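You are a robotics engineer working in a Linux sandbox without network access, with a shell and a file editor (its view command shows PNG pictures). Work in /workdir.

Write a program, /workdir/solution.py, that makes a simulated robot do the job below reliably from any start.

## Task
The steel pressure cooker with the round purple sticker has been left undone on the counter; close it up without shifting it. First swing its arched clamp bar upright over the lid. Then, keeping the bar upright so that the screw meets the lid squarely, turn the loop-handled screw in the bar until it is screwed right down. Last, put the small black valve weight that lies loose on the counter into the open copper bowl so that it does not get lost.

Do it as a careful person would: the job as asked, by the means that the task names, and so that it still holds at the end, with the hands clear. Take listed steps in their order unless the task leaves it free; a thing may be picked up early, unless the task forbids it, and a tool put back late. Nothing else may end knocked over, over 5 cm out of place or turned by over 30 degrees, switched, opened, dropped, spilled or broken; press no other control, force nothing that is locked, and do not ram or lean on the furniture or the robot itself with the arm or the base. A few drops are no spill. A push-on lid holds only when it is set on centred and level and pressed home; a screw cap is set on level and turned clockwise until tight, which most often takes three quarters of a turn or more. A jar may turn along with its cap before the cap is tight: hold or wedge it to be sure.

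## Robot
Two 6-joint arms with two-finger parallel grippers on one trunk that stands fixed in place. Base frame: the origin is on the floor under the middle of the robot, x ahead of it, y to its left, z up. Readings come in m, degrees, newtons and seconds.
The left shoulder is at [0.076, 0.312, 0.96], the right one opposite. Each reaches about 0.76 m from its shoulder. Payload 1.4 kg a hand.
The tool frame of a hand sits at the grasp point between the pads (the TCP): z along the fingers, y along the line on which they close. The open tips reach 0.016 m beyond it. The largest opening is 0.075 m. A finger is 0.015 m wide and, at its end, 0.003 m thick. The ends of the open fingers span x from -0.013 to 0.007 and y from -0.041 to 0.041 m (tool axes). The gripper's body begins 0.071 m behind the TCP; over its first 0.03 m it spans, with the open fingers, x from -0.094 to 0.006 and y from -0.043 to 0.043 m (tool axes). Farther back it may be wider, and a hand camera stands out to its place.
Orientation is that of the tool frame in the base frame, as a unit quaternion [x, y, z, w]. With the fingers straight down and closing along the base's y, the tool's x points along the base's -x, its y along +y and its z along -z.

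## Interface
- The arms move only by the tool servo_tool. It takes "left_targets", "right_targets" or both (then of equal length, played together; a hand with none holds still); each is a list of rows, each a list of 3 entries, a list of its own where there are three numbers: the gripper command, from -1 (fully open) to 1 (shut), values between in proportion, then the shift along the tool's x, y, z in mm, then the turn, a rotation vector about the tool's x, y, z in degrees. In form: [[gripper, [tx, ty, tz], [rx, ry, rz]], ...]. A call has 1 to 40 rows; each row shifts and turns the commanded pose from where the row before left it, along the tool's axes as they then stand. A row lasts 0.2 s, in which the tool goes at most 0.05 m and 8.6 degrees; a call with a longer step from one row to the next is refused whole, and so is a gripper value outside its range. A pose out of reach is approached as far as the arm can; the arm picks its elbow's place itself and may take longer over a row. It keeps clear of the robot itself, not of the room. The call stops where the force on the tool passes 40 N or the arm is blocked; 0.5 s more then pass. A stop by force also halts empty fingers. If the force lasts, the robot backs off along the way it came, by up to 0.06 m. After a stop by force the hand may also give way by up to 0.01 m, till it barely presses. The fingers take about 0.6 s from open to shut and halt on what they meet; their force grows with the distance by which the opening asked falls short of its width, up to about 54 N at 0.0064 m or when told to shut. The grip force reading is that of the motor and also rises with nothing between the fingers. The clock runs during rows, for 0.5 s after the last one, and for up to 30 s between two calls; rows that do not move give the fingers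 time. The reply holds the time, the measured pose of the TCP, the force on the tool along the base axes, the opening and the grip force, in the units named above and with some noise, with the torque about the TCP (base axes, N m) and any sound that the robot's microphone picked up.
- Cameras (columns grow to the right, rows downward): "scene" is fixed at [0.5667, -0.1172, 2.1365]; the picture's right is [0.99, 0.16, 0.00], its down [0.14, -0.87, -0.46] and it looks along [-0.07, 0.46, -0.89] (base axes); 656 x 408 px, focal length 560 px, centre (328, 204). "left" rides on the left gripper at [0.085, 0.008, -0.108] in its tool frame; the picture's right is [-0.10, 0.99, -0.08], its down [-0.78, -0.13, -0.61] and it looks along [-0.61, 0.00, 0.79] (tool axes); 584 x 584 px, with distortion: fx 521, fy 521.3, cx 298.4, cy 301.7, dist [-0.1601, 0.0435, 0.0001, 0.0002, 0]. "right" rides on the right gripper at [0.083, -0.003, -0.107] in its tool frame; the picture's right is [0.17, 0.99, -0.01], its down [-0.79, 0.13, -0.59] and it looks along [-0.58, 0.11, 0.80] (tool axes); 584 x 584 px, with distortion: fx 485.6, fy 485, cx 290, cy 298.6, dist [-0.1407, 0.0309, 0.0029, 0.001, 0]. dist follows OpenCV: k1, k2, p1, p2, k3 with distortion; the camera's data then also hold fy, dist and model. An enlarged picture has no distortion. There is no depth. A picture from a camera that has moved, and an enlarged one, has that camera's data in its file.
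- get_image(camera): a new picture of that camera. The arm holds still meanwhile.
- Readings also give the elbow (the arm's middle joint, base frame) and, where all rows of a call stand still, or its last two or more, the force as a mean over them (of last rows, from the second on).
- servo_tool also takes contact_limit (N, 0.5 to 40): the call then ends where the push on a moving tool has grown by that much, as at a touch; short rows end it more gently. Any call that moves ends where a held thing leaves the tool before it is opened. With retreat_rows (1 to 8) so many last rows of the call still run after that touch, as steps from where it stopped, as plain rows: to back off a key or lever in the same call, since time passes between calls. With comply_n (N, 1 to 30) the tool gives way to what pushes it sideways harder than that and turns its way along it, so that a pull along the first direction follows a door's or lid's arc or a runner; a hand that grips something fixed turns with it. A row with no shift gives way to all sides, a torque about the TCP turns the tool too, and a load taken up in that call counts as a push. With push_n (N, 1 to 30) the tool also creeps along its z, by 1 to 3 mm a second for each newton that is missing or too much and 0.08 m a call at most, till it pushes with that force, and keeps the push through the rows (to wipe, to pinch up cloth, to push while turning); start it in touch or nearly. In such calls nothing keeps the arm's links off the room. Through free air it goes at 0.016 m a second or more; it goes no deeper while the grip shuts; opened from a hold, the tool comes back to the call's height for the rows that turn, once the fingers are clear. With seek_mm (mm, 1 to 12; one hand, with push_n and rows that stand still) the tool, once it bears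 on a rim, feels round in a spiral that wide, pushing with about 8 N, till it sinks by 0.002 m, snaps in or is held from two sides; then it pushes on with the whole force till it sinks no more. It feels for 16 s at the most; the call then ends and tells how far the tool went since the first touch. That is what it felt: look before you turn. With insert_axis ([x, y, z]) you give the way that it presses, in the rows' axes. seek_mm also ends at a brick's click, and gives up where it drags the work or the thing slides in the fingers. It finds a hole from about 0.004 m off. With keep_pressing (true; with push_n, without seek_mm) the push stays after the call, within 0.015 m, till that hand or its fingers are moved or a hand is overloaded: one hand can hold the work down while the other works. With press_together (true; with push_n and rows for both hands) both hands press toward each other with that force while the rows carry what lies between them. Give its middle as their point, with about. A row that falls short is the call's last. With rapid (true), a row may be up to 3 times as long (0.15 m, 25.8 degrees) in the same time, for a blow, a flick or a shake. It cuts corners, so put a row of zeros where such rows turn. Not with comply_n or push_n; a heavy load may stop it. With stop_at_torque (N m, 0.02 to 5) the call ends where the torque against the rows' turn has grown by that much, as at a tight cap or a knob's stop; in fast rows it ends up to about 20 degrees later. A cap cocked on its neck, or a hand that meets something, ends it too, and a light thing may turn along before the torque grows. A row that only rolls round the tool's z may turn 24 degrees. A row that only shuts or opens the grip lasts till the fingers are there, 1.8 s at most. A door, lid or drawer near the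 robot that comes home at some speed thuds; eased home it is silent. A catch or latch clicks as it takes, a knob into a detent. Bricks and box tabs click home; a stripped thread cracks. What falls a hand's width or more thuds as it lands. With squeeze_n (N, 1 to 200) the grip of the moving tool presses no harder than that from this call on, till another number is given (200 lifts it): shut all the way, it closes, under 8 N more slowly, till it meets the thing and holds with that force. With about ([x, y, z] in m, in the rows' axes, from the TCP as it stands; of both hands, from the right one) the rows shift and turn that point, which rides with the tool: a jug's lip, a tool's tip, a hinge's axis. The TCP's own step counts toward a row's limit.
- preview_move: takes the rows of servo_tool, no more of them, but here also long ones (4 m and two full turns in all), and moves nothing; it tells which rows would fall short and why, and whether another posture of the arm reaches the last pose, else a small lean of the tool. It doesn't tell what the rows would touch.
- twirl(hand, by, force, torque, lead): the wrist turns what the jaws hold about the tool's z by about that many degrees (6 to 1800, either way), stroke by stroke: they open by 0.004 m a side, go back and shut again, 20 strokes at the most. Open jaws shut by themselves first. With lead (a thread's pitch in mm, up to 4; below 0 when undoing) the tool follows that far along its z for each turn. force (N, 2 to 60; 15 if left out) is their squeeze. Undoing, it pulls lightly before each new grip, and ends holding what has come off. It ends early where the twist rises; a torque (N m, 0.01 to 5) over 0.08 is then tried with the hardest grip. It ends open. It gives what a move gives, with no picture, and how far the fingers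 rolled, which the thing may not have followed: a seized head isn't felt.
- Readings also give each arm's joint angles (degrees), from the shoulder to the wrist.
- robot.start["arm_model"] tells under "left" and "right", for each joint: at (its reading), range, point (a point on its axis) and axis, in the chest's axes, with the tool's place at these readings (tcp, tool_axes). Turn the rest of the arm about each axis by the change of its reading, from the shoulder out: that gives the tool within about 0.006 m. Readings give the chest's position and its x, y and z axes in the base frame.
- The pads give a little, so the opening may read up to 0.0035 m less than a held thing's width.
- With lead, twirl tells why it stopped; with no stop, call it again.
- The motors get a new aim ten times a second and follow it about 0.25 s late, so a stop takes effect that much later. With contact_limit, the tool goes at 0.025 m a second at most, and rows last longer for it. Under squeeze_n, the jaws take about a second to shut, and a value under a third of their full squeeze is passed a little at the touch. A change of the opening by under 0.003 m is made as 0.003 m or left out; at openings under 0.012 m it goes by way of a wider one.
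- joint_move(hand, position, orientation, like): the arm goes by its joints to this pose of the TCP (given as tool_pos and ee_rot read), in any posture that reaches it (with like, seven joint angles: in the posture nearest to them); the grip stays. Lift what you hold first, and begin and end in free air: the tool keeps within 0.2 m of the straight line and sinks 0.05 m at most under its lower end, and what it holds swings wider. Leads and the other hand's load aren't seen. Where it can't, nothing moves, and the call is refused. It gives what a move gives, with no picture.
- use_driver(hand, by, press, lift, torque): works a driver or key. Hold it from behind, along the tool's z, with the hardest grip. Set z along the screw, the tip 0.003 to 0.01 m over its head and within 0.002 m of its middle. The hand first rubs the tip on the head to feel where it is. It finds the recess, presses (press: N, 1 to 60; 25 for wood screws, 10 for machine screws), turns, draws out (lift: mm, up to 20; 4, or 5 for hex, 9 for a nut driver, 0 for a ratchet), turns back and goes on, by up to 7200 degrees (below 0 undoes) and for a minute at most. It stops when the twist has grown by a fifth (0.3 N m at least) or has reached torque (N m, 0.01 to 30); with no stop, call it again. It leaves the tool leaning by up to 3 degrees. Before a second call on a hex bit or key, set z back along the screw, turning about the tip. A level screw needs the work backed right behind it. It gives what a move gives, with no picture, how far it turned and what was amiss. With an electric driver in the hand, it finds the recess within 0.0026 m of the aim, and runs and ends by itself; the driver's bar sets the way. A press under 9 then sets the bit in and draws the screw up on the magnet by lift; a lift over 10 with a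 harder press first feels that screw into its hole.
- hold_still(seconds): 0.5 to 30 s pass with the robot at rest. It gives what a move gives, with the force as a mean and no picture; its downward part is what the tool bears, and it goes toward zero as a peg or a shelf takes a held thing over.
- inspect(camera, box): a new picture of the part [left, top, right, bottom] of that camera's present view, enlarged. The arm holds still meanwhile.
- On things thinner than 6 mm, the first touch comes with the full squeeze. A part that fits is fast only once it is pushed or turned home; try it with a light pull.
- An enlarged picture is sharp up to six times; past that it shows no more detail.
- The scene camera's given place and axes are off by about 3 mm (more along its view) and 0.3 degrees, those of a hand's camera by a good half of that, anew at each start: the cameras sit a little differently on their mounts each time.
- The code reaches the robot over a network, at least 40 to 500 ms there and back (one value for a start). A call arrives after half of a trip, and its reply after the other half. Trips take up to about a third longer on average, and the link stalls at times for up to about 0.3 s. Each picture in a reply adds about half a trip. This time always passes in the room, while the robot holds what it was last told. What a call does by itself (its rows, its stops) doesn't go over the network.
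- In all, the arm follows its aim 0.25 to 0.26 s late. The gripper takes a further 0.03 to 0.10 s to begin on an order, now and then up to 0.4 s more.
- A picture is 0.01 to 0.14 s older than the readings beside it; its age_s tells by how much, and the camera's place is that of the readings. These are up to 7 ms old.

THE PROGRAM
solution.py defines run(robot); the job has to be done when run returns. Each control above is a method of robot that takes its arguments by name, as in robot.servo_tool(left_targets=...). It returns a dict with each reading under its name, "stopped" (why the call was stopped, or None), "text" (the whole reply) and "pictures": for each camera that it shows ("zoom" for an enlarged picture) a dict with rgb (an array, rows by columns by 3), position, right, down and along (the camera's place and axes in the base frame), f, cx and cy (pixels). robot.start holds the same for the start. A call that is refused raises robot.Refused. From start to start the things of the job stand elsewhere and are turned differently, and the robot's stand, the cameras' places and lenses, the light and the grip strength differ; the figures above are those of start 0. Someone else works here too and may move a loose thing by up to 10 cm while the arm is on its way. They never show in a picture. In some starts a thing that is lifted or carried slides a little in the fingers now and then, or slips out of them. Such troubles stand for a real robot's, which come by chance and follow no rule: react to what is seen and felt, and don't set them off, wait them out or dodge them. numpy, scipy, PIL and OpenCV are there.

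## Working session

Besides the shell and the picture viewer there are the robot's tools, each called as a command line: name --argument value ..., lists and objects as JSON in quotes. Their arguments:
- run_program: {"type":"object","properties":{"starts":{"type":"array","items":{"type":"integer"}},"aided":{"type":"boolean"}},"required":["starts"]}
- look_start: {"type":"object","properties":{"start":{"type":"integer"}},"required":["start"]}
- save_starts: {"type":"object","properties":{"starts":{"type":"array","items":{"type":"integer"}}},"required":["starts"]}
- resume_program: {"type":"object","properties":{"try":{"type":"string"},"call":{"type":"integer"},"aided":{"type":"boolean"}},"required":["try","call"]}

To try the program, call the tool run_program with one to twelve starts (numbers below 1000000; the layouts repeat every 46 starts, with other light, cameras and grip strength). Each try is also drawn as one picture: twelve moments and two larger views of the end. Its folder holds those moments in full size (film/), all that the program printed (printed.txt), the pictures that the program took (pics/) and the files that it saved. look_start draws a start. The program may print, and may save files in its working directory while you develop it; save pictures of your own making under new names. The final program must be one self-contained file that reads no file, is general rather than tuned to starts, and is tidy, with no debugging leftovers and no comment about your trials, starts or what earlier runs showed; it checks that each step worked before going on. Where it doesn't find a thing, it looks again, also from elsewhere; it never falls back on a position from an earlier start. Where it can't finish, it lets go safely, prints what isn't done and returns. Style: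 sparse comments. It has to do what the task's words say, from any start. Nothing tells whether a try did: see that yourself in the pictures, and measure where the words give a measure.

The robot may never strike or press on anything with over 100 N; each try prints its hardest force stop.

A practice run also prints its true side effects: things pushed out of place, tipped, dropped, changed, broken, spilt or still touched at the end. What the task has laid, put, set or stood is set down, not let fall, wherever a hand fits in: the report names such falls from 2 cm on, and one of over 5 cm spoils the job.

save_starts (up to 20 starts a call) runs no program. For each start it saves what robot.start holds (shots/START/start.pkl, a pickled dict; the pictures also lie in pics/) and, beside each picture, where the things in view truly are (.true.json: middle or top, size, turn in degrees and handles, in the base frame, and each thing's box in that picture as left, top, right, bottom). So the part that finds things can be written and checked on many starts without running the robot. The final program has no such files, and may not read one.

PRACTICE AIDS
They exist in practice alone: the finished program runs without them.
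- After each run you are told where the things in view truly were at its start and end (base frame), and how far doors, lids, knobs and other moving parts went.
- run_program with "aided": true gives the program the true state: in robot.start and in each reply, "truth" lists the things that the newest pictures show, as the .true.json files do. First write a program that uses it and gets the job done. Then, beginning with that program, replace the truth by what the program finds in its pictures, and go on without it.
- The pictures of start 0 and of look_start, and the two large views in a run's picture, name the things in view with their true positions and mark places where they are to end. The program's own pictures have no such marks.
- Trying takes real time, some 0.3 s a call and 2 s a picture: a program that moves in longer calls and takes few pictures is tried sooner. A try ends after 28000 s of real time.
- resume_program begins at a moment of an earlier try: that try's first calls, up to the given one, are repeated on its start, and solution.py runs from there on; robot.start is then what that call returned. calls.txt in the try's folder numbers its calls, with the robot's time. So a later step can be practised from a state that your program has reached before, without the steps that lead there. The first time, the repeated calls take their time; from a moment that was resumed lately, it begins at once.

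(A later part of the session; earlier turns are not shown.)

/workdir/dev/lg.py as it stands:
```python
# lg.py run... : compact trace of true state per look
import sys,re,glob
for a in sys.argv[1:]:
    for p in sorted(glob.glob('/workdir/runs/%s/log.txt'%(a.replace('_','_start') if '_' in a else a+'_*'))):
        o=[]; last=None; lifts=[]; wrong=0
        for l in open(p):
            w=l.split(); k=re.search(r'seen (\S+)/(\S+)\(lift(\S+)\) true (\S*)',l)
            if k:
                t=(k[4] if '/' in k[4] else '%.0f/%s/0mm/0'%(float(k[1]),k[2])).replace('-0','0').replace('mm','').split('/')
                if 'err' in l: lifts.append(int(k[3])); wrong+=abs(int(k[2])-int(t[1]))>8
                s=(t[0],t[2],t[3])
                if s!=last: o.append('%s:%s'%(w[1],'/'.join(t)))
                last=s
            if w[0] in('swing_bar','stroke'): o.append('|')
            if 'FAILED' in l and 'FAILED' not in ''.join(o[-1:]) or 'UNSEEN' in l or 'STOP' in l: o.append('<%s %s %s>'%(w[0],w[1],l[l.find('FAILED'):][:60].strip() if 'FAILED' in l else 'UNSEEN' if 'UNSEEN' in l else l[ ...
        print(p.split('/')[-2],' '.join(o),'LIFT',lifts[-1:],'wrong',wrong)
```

run_program --starts '[13,51,3,8,11,12,18,21,24,25]' --aided true

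```text
start 13: the program ran to its end; ended at 528 s after 319 calls; force stops 0; side effects: pressure cooker valve weight was let fall 2 cm into its place; picture: runs/019_start13/film.png
truly, at the start (base frame, m): yoke of the sixth steel pressure cooker from the l middle [0.617, 0.003, 1.076], turned to 70.0 degrees (shut 0.0, open 70.0); clamp screw of the sixth steel pressure cooker fro middle [0.544, 0.04, 1.106], turned to 1023.1 degrees (shut 0.0, open 1080.0); pressure cooker valve weight middle [0.675, 0.193, 0.955], turned 34.0 degrees; copper weighing bowl middle [0.766, 0.351, 0.972], turned -43.0 degrees; right stock cupboard door middle [0.557, -0.304, 0.532], turned to 0.0 degrees (shut 0.0, open 108.0); steel pressure cooker middle [0.697, -0.037, 1.02], turned -117.0 degrees; clamp spindle of the sixth steel pressure cooker f middle [0.591, 0.016, 1.087], slid to 0.0151 (shut 0.0, open 0.018); left stock cupboard door middle [0.509, 0.17, 0.532], turned to 0.0 degrees (shut 0.0, open 108.0)
truly, at the end (base frame, m): yoke of the sixth steel pressure cooker from the l middle [0.701, -0.035, 1.139], turned to 0.0 degrees (shut 0.0, open 70.0); clamp screw of the sixth steel pressure cooker fro middle [0.701, -0.035, 1.21], turned to 0.0 degrees (shut 0.0, open 1080.0); pressure cooker valve weight middle [0.789, 0.359, 0.957], turned 145.0 degrees; copper weighing bowl middle [0.761, 0.352, 0.972], turned -42.0 degrees
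truly, parts that move: yoke of the sixth steel pressure cooker from the l turns from 0 (shut) to 70 (open) degrees: 70 at the start, -0 to 70 on the way, 0 at the end; clamp screw of the sixth steel pressure cooker fro turns from 0 (shut) to 1080 (open) degrees: 1023.1 at the start, -0 to 1023.2 on the way, 0 at the end; right stock cupboard door turns from 0 (shut) to 108 (open) degrees: 0 at the start, 0 to 0 on the way, 0 at the end; clamp spindle of the sixth steel pressure cooker f slides from 0 (shut) to 18 (open) mm: 15.1 at the start, 0 to 15.1 on the way, -0 at the end; left stock cupboard door turns from 0 (shut) to 108 (open) degrees: 0 at the start, 0 to 0 on the way, 0 at the end; counter kettle bail turns from 0 (shut) to 70 (open) degrees: -0 at the start, -0 to -0 on the way, -0 at the end; shop scale tare button slides from 0 (shut) to 2 (open) mm: -0 at the start, -0 to -0 on the way, -0 at the end; top left unit drawer slides from 0 (shut) to 504 (open) mm: 0 at the start, 0 to 0 on the way, 0 at the end
Trouble: the weight is not where it was
Done: the cooker is closed and the valve weight is in the bowl.
END 0/0/4mm/-4 cpu 141

start 51: the program ran to its end; ended at 1210 s after 652 calls; force stops 0; side effects: none; picture: runs/019_start51/film.png
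truly, at the start (base frame, m): yoke of the sixth steel pressure cooker from the l middle [0.517, -0.103, 0.936], turned to 70.0 degrees (shut 0.0, open 70.0); clamp screw of the sixth steel pressure cooker fro middle [0.449, -0.085, 0.961], turned to 1023.1 degrees (shut 0.0, open 1080.0); pressure cooker valve weight middle [0.675, -0.04, 0.831], turned 11.0 degrees; copper weighing bowl middle [0.621, 0.11, 0.845], turned -34.0 degrees; clamp spindle of the sixth steel pressure cooker f middle [0.493, -0.097, 0.945], slid to 0.0131 (shut 0.0, open 0.015); gift card middle [0.473, 0.542, 0.823], turned -8.0 degrees; steel pressure cooker middle [0.593, -0.123, 0.887], turned -105.0 degrees; pressure cooker lid middle [0.593, -0.123, 0.969], turned -105.0 degrees; coin middle [0.644, 0.423, 0.823], turned 92.0 degrees; coin middle [0.68, 0.429, 0.823], turned -88.0 degrees; card reader enter key middle [0.669, 0.469, 0.845], slid to -0.0 (shut 0.0, open 0.002); top left unit drawer middle [0.608, 0.556, 0.711], slid to 0.0 (shut 0.0, open 0.437); ink pad middle [0.776, -0.424, 0.829], turned -88.0 degrees; card reader middle [0.733, 0.496, 0.847], turned -80.0 degrees; right stock cupboard door middle [0.459, -0.347, 0.463], turned to 0.0 degrees (shut 0.0, open 108.0); shop scale tare button middle [0.833, 0.195, 0.881], slid to -0.0 (shut 0.0, open 0.002)
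truly, at the end (base frame, m): yoke of the sixth steel pressure cooker from the l middle [0.595, -0.122, 0.99], turned to 0.0 degrees (shut 0.0, open 70.0); clamp screw of the sixth steel pressure cooker fro middle [0.595, -0.122, 1.052], turned to -0.0 degrees (shut 0.0, open 1080.0); pressure cooker valve weight middle [0.675, -0.04, 0.831], turned 11.0 degrees; copper weighing bowl middle [0.621, 0.11, 0.845], turned -34.0 degrees; clamp spindle of the sixth steel pressure cooker f middle [0.595, -0.122, 1.004], slid to -0.0 (shut 0.0, open 0.015); pressure cooker lid middle [0.596, -0.122, 0.969], turned -106.0 degrees
truly, parts that move: yoke of the sixth steel pressure cooker from the l turns from 0 (shut) to 70 (open) degrees: 70 at the start, -0 to 70 on the way, 0 at the end; clamp screw of the sixth steel pressure cooker fro turns from 0 (shut) to 1080 (open) degrees: 1023.1 at the start, -0 to 1023.8 on the way, -0 at the end; clamp spindle of the sixth steel pressure cooker f slides from 0 (shut) to 15 (open) mm: 13.1 at the start, -0 to 13.1 on the way, -0 at the end; card reader enter key slides from 0 (shut) to 2 (open) mm: -0 at the start, -0 to -0 on the way, -0 at the end; top left unit drawer slides from 0 (shut) to 437 (open) mm: 0 at the start, 0 to 0 on the way, 0 at the end; right stock cupboard door turns from 0 (shut) to 108 (open) degrees: 0 at the start, 0 to 0 on the way, 0 at the end; shop scale tare button slides from 0 (shut) to 2 (open) mm: -0 at the start, -0 to -0 on the way, -0 at the end; counter kettle bail turns from 0 (shut) to 70 (open) degrees: 0 at the start, 0 to 0 on the way, 0 at the end
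Trouble: the weight is not in sight
Trouble: the weight is not in sight
Trouble: the weight is not in sight
Not done: the cooker is closed, but the valve weight is not in the bowl.
END 0/0/2mm/-2 cpu 318

start 3: the program ran to its end; ended at 356 s after 226 calls; force stops 0; side effects: pressure cooker valve weight was let fall 2 cm into its place; picture: runs/019_start3/film.png
truly, at the start (base frame, m): yoke of the sixth steel pressure cooker from the l middle [0.592, -0.192, 0.948], turned to 70.0 degrees (shut 0.0, open 70.0); clamp screw of the sixth steel pressure cooker fro middle [0.543, -0.242, 0.973], turned to 1023.1 degrees (shut 0.0, open 1080.0); pressure cooker valve weight middle [0.665, 0.125, 0.843], turned -146.0 degrees; copper weighing bowl middle [0.779, 0.165, 0.857], turned -172.0 degrees; clamp spindle of the sixth steel pressure cooker f middle [0.575, -0.21, 0.957], slid to 0.0131 (shut 0.0, open 0.015); steel pressure cooker middle [0.648, -0.137, 0.899], turned -45.0 degrees; pressure cooker lid middle [0.648, -0.137, 0.981], turned -45.0 degrees; gift card middle [0.615, 0.536, 0.834], turned -16.0 degrees; coin middle [0.768, 0.396, 0.835], turned -96.0 degrees; ink pad middle [0.785, -0.463, 0.841], turned -96.0 degrees; right stock cupboard door middle [0.481, -0.344, 0.475], turned to 0.0 degrees (shut 0.0, open 108.0); coin middle [0.805, 0.397, 0.835], turned -96.0 degrees; card reader cancel key middle [0.798, 0.468, 0.856], slid to -0.0 (shut 0.0, open 0.002)
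truly, at the end (base frame, m): yoke of the sixth steel pressure cooker from the l middle [0.647, -0.138, 1.002], turned to 0.0 degrees (shut 0.0, open 70.0); clamp screw of the sixth steel pressure cooker fro middle [0.647, -0.138, 1.064], turned to -0.0 degrees (shut 0.0, open 1080.0); pressure cooker valve weight middle [0.804, 0.151, 0.845], turned -151.0 degrees; copper weighing bowl middle [0.778, 0.166, 0.857], turned -172.0 degrees; clamp spindle of the sixth steel pressure cooker f middle [0.647, -0.138, 1.016], slid to -0.0 (shut 0.0, open 0.015); pressure cooker lid middle [0.646, -0.139, 0.981], turned -43.0 degrees
truly, parts that move: yoke of the sixth steel pressure cooker from the l turns from 0 (shut) to 70 (open) degrees: 70 at the start, -0 to 70 on the way, 0 at the end; clamp screw of the sixth steel pressure cooker fro turns from 0 (shut) to 1080 (open) degrees: 1023.1 at the start, -0 to 1023.1 on the way, -0 at the end; clamp spindle of the sixth steel pressure cooker f slides from 0 (shut) to 15 (open) mm: 13.1 at the start, -0 to 13.1 on the way, -0 at the end; right stock cupboard door turns from 0 (shut) to 108 (open) degrees: 0 at the start, 0 to 0 on the way, 0 at the end; card reader cancel key slides from 0 (shut) to 2 (open) mm: -0 at the start, -0 to -0 on the way, -0 at the end; counter kettle bail turns from 0 (shut) to 70 (open) degrees: -0 at the start, -0 to -0 on the way, -0 at the end; shop scale tare button slides from 0 (shut) to 2 (open) mm: -0 at the start, -0 to -0 on the way, -0 at the end; card reader enter key slides from 0 (shut) to 2 (open) mm: -0 at the start, -0 to -0 on the way, -0 at the end
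Done: the cooker is closed and the valve weight is in the bowl.
END 0/0/1mm/2 cpu 90

start 8: the program ran to its end; ended at 339 s after 237 calls; force stops 0; side effects: none; picture: runs/019_start8/film.png
truly, at the start (base frame, m): yoke of the sixth steel pressure cooker from the l middle [0.459, -0.072, 0.95], turned to 70.0 degrees (shut 0.0, open 70.0); clamp screw of the sixth steel pressure cooker fro middle [0.39, -0.084, 0.975], turned to 1023.1 degrees (shut 0.0, open 1080.0); pressure cooker valve weight middle [0.442, 0.116, 0.845], turned -146.0 degrees; copper weighing bowl middle [0.722, 0.067, 0.859], turned 161.0 degrees; clamp spindle of the sixth steel pressure cooker f middle [0.434, -0.076, 0.959], slid to 0.0131 (shut 0.0, open 0.015); coin middle [0.588, 0.49, 0.837], turned 94.0 degrees; steel pressure cooker middle [0.536, -0.058, 0.901], turned -80.0 degrees; pressure cooker lid middle [0.536, -0.058, 0.983], turned -80.0 degrees; coin middle [0.624, 0.497, 0.837], turned -86.0 degrees; gift card middle [0.415, 0.604, 0.837], turned -6.0 degrees; ink pad middle [0.742, -0.354, 0.844], turned -86.0 degrees; guarantee card middle [0.722, -0.479, 0.837], turned 4.0 degrees; card reader middle [0.676, 0.565, 0.861], turned -78.0 degrees; right stock cupboard door middle [0.423, -0.285, 0.478], turned to 0.0 degrees (shut 0.0, open 108.0); left stock cupboard door middle [0.397, 0.127, 0.478], turned to 0.0 degrees (shut 0.0, open 108.0)
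truly, at the end (base frame, m): yoke of the sixth steel pressure cooker from the l middle [0.537, -0.058, 1.004], turned to 0.0 degrees (shut 0.0, open 70.0); clamp screw of the sixth steel pressure cooker fro middle [0.537, -0.058, 1.066], turned to -0.0 degrees (shut 0.0, open 1080.0); pressure cooker valve weight middle [0.729, 0.07, 0.847], turned -137.0 degrees; copper weighing bowl middle [0.719, 0.072, 0.859], turned 155.0 degrees; clamp spindle of the sixth steel pressure cooker f middle [0.537, -0.058, 1.018], slid to -0.0 (shut 0.0, open 0.015); pressure cooker lid middle [0.537, -0.058, 0.983], turned -81.0 degrees; steel pressure cooker middle [0.537, -0.058, 0.901], turned -81.0 degrees
truly, parts that move: yoke of the sixth steel pressure cooker from the l turns from 0 (shut) to 70 (open) degrees: 70 at the start, -0 to 70 on the way, 0 at the end; clamp screw of the sixth steel pressure cooker fro turns from 0 (shut) to 1080 (open) degrees: 1023.1 at the start, -0 to 1023.1 on the way, -0 at the end; clamp spindle of the sixth steel pressure cooker f slides from 0 (shut) to 15 (open) mm: 13.1 at the start, -0 to 13.1 on the way, -0 at the end; right stock cupboard door turns from 0 (shut) to 108 (open) degrees: 0 at the start, 0 to 0 on the way, 0 at the end; left stock cupboard door turns from 0 (shut) to 108 (open) degrees: 0 at the start, 0 to 0 on the way, 0 at the end; counter kettle bail turns from 0 (shut) to 70 (open) degrees: 0 at the start, 0 to 0 on the way, 0 at the end; shop scale tare button slides from 0 (shut) to 2 (open) mm: -0 at the start, -0 to -0 on the way, -0 at the end; card reader enter key slides from 0 (shut) to 2 (open) mm: -0 at the start, -0 to -0 on the way, -0 at the end
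Done: the cooker is closed and the valve weight is in the bowl.
END 0/0/1mm/-1 cpu 96

start 11: the program ran to its end; ended at 366 s after 239 calls; force stops 0; side effects: none; picture: runs/019_start11/film.png
truly, at the start (base frame, m): yoke of the sixth steel pressure cooker from the l middle [0.502, 0.433, 1.084], turned to 70.0 degrees (shut 0.0, open 70.0); clamp screw of the sixth steel pressure cooker fro middle [0.507, 0.353, 1.113], turned to 1023.1 degrees (shut 0.0, open 1080.0); pressure cooker valve weight middle [0.333, 0.55, 0.964], turned -159.0 degrees; copper weighing bowl middle [0.41, 0.752, 0.98], turned -14.0 degrees; clamp spindle of the sixth steel pressure cooker f middle [0.504, 0.404, 1.094], slid to 0.015 (shut 0.0, open 0.017); steel pressure cooker middle [0.495, 0.522, 1.028], turned 4.0 degrees; pressure cooker lid middle [0.495, 0.522, 1.123], turned 4.0 degrees
truly, at the end (base frame, m): yoke of the sixth steel pressure cooker from the l middle [0.494, 0.52, 1.147], turned to 0.0 degrees (shut 0.0, open 70.0); clamp screw of the sixth steel pressure cooker fro middle [0.494, 0.52, 1.217], turned to -0.0 degrees (shut 0.0, open 1080.0); pressure cooker valve weight middle [0.411, 0.76, 0.966], turned -89.0 degrees; copper weighing bowl middle [0.408, 0.751, 0.98], turned -13.0 degrees; pressure cooker lid middle [0.494, 0.521, 1.123], turned 5.0 degrees; steel pressure cooker middle [0.494, 0.52, 1.028], turned 5.0 degrees
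truly, parts that move: yoke of the sixth steel pressure cooker from the l turns from 0 (shut) to 70 (open) degrees: 70 at the start, -0 to 70 on the way, 0 at the end; clamp screw of the sixth steel pressure cooker fro turns from 0 (shut) to 1080 (open) degrees: 1023.1 at the start, -0 to 1023.1 on the way, -0 at the end; clamp spindle of the sixth steel pressure cooker f slides from 0 (shut) to 17 (open) mm: 15 at the start, 0 to 15 on the way, -0 at the end; shop scale tare button slides from 0 (shut) to 2 (open) mm: -0 at the start, -0 to -0 on the way, -0 at the end
Trouble: the weight is not where it was
Done: the cooker is closed and the valve weight is in the bowl.
END 0/0/2mm/1 cpu 104

start 12: the program ran to its end; ended at 411 s after 242 calls; force stops 0; side effects: pressure cooker valve weight was let fall 2 cm into its place; picture: runs/019_start12/film.png
truly, at the start (base frame, m): yoke of the sixth steel pressure cooker from the l middle [0.648, -0.064, 0.96], turned to 70.0 degrees (shut 0.0, open 70.0); clamp screw of the sixth steel pressure cooker fro middle [0.595, -0.111, 0.986], turned to 1023.1 degrees (shut 0.0, open 1080.0); pressure cooker valve weight middle [0.611, 0.133, 0.854], turned 17.0 degrees; copper weighing bowl middle [0.809, 0.255, 0.869], turned -155.0 degrees; clamp spindle of the sixth steel pressure cooker f middle [0.629, -0.081, 0.969], slid to 0.0132 (shut 0.0, open 0.015); steel pressure cooker middle [0.707, -0.012, 0.911], turned -49.0 degrees; right stock cupboard door middle [0.569, -0.247, 0.483], turned to 0.0 degrees (shut 0.0, open 108.0); pressure cooker lid middle [0.707, -0.012, 0.994], turned -49.0 degrees
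truly, at the end (base frame, m): yoke of the sixth steel pressure cooker from the l middle [0.705, -0.015, 1.015], turned to 0.0 degrees (shut 0.0, open 70.0); clamp screw of the sixth steel pressure cooker fro middle [0.705, -0.015, 1.078], turned to 8.5 degrees (shut 0.0, open 1080.0); pressure cooker valve weight middle [0.823, 0.257, 0.856], turned 141.0 degrees; copper weighing bowl middle [0.807, 0.257, 0.869], turned -158.0 degrees
truly, parts that move: yoke of the sixth steel pressure cooker from the l turns from 0 (shut) to 70 (open) degrees: 70 at the start, -0 to 70 on the way, 0 at the end; clamp screw of the sixth steel pressure cooker fro turns from 0 (shut) to 1080 (open) degrees: 1023.1 at the start, 8.5 to 1023.1 on the way, 8.5 at the end; clamp spindle of the sixth steel pressure cooker f slides from 0 (shut) to 15 (open) mm: 13.2 at the start, 0.1 to 13.2 on the way, 0.1 at the end; right stock cupboard door turns from 0 (shut) to 108 (open) degrees: 0 at the start, 0 to 0 on the way, 0 at the end; shop scale tare button slides from 0 (shut) to 2 (open) mm: -0 at the start, -0 to -0 on the way, -0 at the end; left stock cupboard door turns from 0 (shut) to 108 (open) degrees: 0 at the start, 0 to 0 on the way, 0 at the end
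Trouble: stopped in row 4 (left hand): the held thing left the tool; the commanded pose is now the measured one
Done: the cooker is closed and the valve weight is in the bowl.
END 0/8/4mm/1 cpu 104

start 18: the program ran to its end; ended at 455 s after 244 calls; force stops 0; side effects: none; picture: runs/019_start18/film.png
truly, at the start (base frame, m): yoke of the sixth steel pressure cooker from the l middle [0.58, -0.083, 0.958], turned to 70.0 degrees (shut 0.0, open 70.0); clamp screw of the sixth steel pressure cooker fro middle [0.521, -0.124, 0.985], turned to 1023.1 degrees (shut 0.0, open 1080.0); pressure cooker valve weight middle [0.605, 0.178, 0.851], turned -61.0 degrees; copper weighing bowl middle [0.764, 0.245, 0.866], turned -144.0 degrees; clamp spindle of the sixth steel pressure cooker f middle [0.56, -0.098, 0.968], slid to 0.0134 (shut 0.0, open 0.016); gift card middle [0.504, 0.639, 0.843], turned -6.0 degrees; steel pressure cooker middle [0.646, -0.038, 0.908], turned -55.0 degrees; coin middle [0.682, 0.526, 0.844], turned -86.0 degrees; pressure cooker lid middle [0.646, -0.038, 0.993], turned -55.0 degrees; coin middle [0.719, 0.533, 0.844], turned -86.0 degrees; right stock cupboard door middle [0.524, -0.268, 0.476], turned to 0.0 degrees (shut 0.0, open 108.0); ink pad middle [0.85, -0.334, 0.85], turned -86.0 degrees; left stock cupboard door middle [0.492, 0.152, 0.476], turned to 0.0 degrees (shut 0.0, open 108.0)
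truly, at the end (base frame, m): yoke of the sixth steel pressure cooker from the l middle [0.645, -0.038, 1.014], turned to 0.0 degrees (shut 0.0, open 70.0); clamp screw of the sixth steel pressure cooker fro middle [0.645, -0.038, 1.077], turned to -0.0 degrees (shut 0.0, open 1080.0); pressure cooker valve weight middle [0.762, 0.246, 0.853], turned -50.0 degrees; copper weighing bowl middle [0.762, 0.244, 0.866], turned -142.0 degrees
truly, parts that move: yoke of the sixth steel pressure cooker from the l turns from 0 (shut) to 70 (open) degrees: 70 at the start, -0 to 70 on the way, 0 at the end; clamp screw of the sixth steel pressure cooker fro turns from 0 (shut) to 1080 (open) degrees: 1023.1 at the start, 0 to 1023.1 on the way, -0 at the end; clamp spindle of the sixth steel pressure cooker f slides from 0 (shut) to 16 (open) mm: 13.4 at the start, 0 to 13.4 on the way, -0 at the end; right stock cupboard door turns from 0 (shut) to 108 (open) degrees: 0 at the start, 0 to 0 on the way, 0 at the end; left stock cupboard door turns from 0 (shut) to 108 (open) degrees: 0 at the start, 0 to 0 on the way, 0 at the end; counter kettle bail turns from 0 (shut) to 70 (open) degrees: 0 at the start, 0 to 0 on the way, 0 at the end; shop scale tare button slides from 0 (shut) to 2 (open) mm: -0 at the start, -0 to -0 on the way, -0 at the end
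Trouble: the weight is not where it was
Done: the cooker is closed and the valve weight is in the bowl.
END 0/0/1mm/1 cpu 100

start 21: the program ran to its end; ended at 493 s after 310 calls; force stops 0; side effects: pressure cooker valve weight was let fall 2 cm into its place; picture: runs/019_start21/film.png
truly, at the start (base frame, m): yoke of the sixth steel pressure cooker from the l middle [0.609, -0.028, 0.981], turned to 70.0 degrees (shut 0.0, open 70.0); clamp screw of the sixth steel pressure cooker fro middle [0.536, -0.025, 1.008], turned to 1023.1 degrees (shut 0.0, open 1080.0); pressure cooker valve weight middle [0.598, 0.139, 0.872], turned -141.0 degrees; copper weighing bowl middle [0.792, 0.221, 0.887], turned 17.0 degrees; clamp spindle of the sixth steel pressure cooker f middle [0.583, -0.027, 0.991], slid to 0.0137 (shut 0.0, open 0.016); steel pressure cooker middle [0.691, -0.032, 0.93], turned -93.0 degrees; pressure cooker lid middle [0.691, -0.032, 1.016], turned -93.0 degrees; right stock cupboard door middle [0.543, -0.266, 0.488], turned to 0.0 degrees (shut 0.0, open 108.0)
truly, at the end (base frame, m): yoke of the sixth steel pressure cooker from the l middle [0.698, -0.031, 1.038], turned to 0.0 degrees (shut 0.0, open 70.0); clamp screw of the sixth steel pressure cooker fro middle [0.698, -0.031, 1.103], turned to 0.0 degrees (shut 0.0, open 1080.0); pressure cooker valve weight middle [0.774, 0.226, 0.873], turned -78.0 degrees; copper weighing bowl middle [0.791, 0.222, 0.887], turned 14.0 degrees
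truly, parts that move: yoke of the sixth steel pressure cooker from the l turns from 0 (shut) to 70 (open) degrees: 70 at the start, -0 to 70 on the way, 0 at the end; clamp screw of the sixth steel pressure cooker fro turns from 0 (shut) to 1080 (open) degrees: 1023.1 at the start, -0 to 1023.4 on the way, 0 at the end; clamp spindle of the sixth steel pressure cooker f slides from 0 (shut) to 16 (open) mm: 13.7 at the start, -0 to 13.7 on the way, -0 at the end; right stock cupboard door turns from 0 (shut) to 108 (open) degrees: 0 at the start, 0 to 0 on the way, 0 at the end; counter kettle bail turns from 0 (shut) to 70 (open) degrees: -0 at the start, -0 to -0 on the way, -0 at the end; shop scale tare button slides from 0 (shut) to 2 (open) mm: -0 at the start, -0 to -0 on the way, -0 at the end; card reader enter key slides from 0 (shut) to 2 (open) mm: -0 at the start, -0 to -0 on the way, -0 at the end; card reader five key slides from 0 (shut) to 2 (open) mm: -0 at the start, -0 to -0 on the way, -0 at the end
Trouble: the weight is not where it was
Trouble: stopped in row 8 (left hand): the held thing left the tool; the commanded pose is now the measured one
Done: the cooker is closed and the valve weight is in the bowl.
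END 0/0/7mm/-2 cpu 133

start 24: the program ran to its end; ended at 432 s after 277 calls; force stops 0; side effects: none; picture: runs/019_start24/film.png
truly, at the start (base frame, m): yoke of the sixth steel pressure cooker from the l middle [0.616, 0.096, 1.08], turned to 70.0 degrees (shut 0.0, open 70.0); clamp screw of the sixth steel pressure cooker fro middle [0.545, 0.136, 1.11], turned to 1023.1 degrees (shut 0.0, open 1080.0); pressure cooker valve weight middle [0.65, 0.2, 0.959], turned -79.0 degrees; copper weighing bowl middle [0.768, 0.436, 0.975], turned -86.0 degrees; clamp spindle of the sixth steel pressure cooker f middle [0.591, 0.11, 1.09], slid to 0.0151 (shut 0.0, open 0.018); right stock cupboard door middle [0.564, -0.212, 0.535], turned to 0.0 degrees (shut 0.0, open 108.0); left stock cupboard door middle [0.509, 0.261, 0.535], turned to 0.0 degrees (shut 0.0, open 108.0)
truly, at the end (base frame, m): yoke of the sixth steel pressure cooker from the l middle [0.697, 0.053, 1.143], turned to 0.0 degrees (shut 0.0, open 70.0); clamp screw of the sixth steel pressure cooker fro middle [0.697, 0.053, 1.215], turned to 0.0 degrees (shut 0.0, open 1080.0); pressure cooker valve weight middle [0.8, 0.429, 0.961], turned -114.0 degrees; copper weighing bowl middle [0.768, 0.436, 0.975], turned -86.0 degrees
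truly, parts that move: yoke of the sixth steel pressure cooker from the l turns from 0 (shut) to 70 (open) degrees: 70 at the start, -0 to 70 on the way, 0 at the end; clamp screw of the sixth steel pressure cooker fro turns from 0 (shut) to 1080 (open) degrees: 1023.1 at the start, -0 to 1080 on the way, 0 at the end; clamp spindle of the sixth steel pressure cooker f slides from 0 (shut) to 18 (open) mm: 15.1 at the start, -0 to 15.9 on the way, -0 at the end; right stock cupboard door turns from 0 (shut) to 108 (open) degrees: 0 at the start, 0 to 0 on the way, 0 at the end; left stock cupboard door turns from 0 (shut) to 108 (open) degrees: 0 at the start, 0 to 0 on the way, 0 at the end; shop scale tare button slides from 0 (shut) to 2 (open) mm: -0 at the start, -0 to -0 on the way, -0 at the end; card reader enter key slides from 0 (shut) to 2 (open) mm: -0 at the start, -0 to -0 on the way, -0 at the end
Trouble: the weight is not between the fingers
Done: the cooker is closed and the valve weight is in the bowl.
END 0/0/3mm/-1 cpu 107

start 25: the program ran to its end; ended at 339 s after 235 calls; force stops 0; side effects: none; picture: runs/019_start25/film.png
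truly, at the start (base frame, m): yoke of the sixth steel pressure cooker from the l middle [0.61, -0.009, 0.944], turned to 70.0 degrees (shut 0.0, open 70.0); clamp screw of the sixth steel pressure cooker fro middle [0.539, -0.004, 0.97], turned to 1023.1 degrees (shut 0.0, open 1080.0); pressure cooker valve weight middle [0.588, 0.129, 0.838], turned 137.0 degrees; copper weighing bowl middle [0.722, 0.179, 0.852], turned -143.0 degrees; clamp spindle of the sixth steel pressure cooker f middle [0.585, -0.007, 0.953], slid to 0.0132 (shut 0.0, open 0.015); steel pressure cooker middle [0.689, -0.015, 0.894], turned -94.0 degrees; pressure cooker lid middle [0.689, -0.015, 0.978], turned -94.0 degrees; coin middle [0.765, 0.528, 0.83], turned 89.0 degrees; ink pad middle [0.85, -0.334, 0.836], turned -91.0 degrees; right stock cupboard door middle [0.535, -0.239, 0.466], turned to 0.0 degrees (shut 0.0, open 108.0)
truly, at the end (base frame, m): yoke of the sixth steel pressure cooker from the l middle [0.694, -0.014, 0.999], turned to 0.0 degrees (shut 0.0, open 70.0); clamp screw of the sixth steel pressure cooker fro middle [0.694, -0.014, 1.061], turned to 1.6 degrees (shut 0.0, open 1080.0); pressure cooker valve weight middle [0.728, 0.179, 0.84], turned 144.0 degrees; copper weighing bowl middle [0.721, 0.18, 0.852], turned -143.0 degrees
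truly, parts that move: yoke of the sixth steel pressure cooker from the l turns from 0 (shut) to 70 (open) degrees: 70 at the start, -0 to 70 on the way, 0 at the end; clamp screw of the sixth steel pressure cooker fro turns from 0 (shut) to 1080 (open) degrees: 1023.1 at the start, 1.6 to 1024.1 on the way, 1.6 at the end; clamp spindle of the sixth steel pressure cooker f slides from 0 (shut) to 15 (open) mm: 13.2 at the start, 0 to 13.2 on the way, 0 at the end; right stock cupboard door turns from 0 (shut) to 108 (open) degrees: 0 at the start, 0 to 0 on the way, 0 at the end; counter kettle bail turns from 0 (shut) to 70 (open) degrees: -0 at the start, -0 to -0 on the way, -0 at the end; shop scale tare button slides from 0 (shut) to 2 (open) mm: -0 at the start, -0 to -0 on the way, -0 at the end; left stock cupboard door turns from 0 (shut) to 108 (open) degrees: 0 at the start, 0 to 0 on the way, 0 at the end; card reader enter key slides from 0 (shut) to 2 (open) mm: -0 at the start, -0 to -0 on the way, -0 at the end
Done: the cooker is closed and the valve weight is in the bowl.
END 0/2/5mm/-2 cpu 90
```

```bash
cd /workdir/dev; wc -l src/*; python3 lg.py 019_51 | tail -60
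```

```text
   91 src/a_geom.py
  195 src/b_arm.py
  228 src/c_view.py
  201 src/d_model.py
  149 src/e_find.py
  172 src/f_plan.py
  385 src/g_job.py
   83 src/z_spy.py
 1504 total
019_start51 12:70/1023/0/0 25:66/1023/2/-2 27:36/1023/2/-2 29:21/1023/2/-1 31:7/1023/2/-1 33:0/1023/2/-1 35:0/1023/3/-1 43:0/1024/2/-1 | | <STOP 0 TIP [7, 0, 0]> | <STOP 0 TIP [7, 0, 0]> | <STOP 0 TIP [6, 0, 0]> 112:1/626/2/-1 123:0/548/2/-1 | <STOP 0 TIP [7, 0, 0]> | <STOP 0 TIP [7, 0, 0]> 158:0/260/2/-2 | <STOP 0 TIP [10, -1, 0]> | <stow_weight 359 FAILED the weight is not in sight> LIFT [77] wrong 2
```

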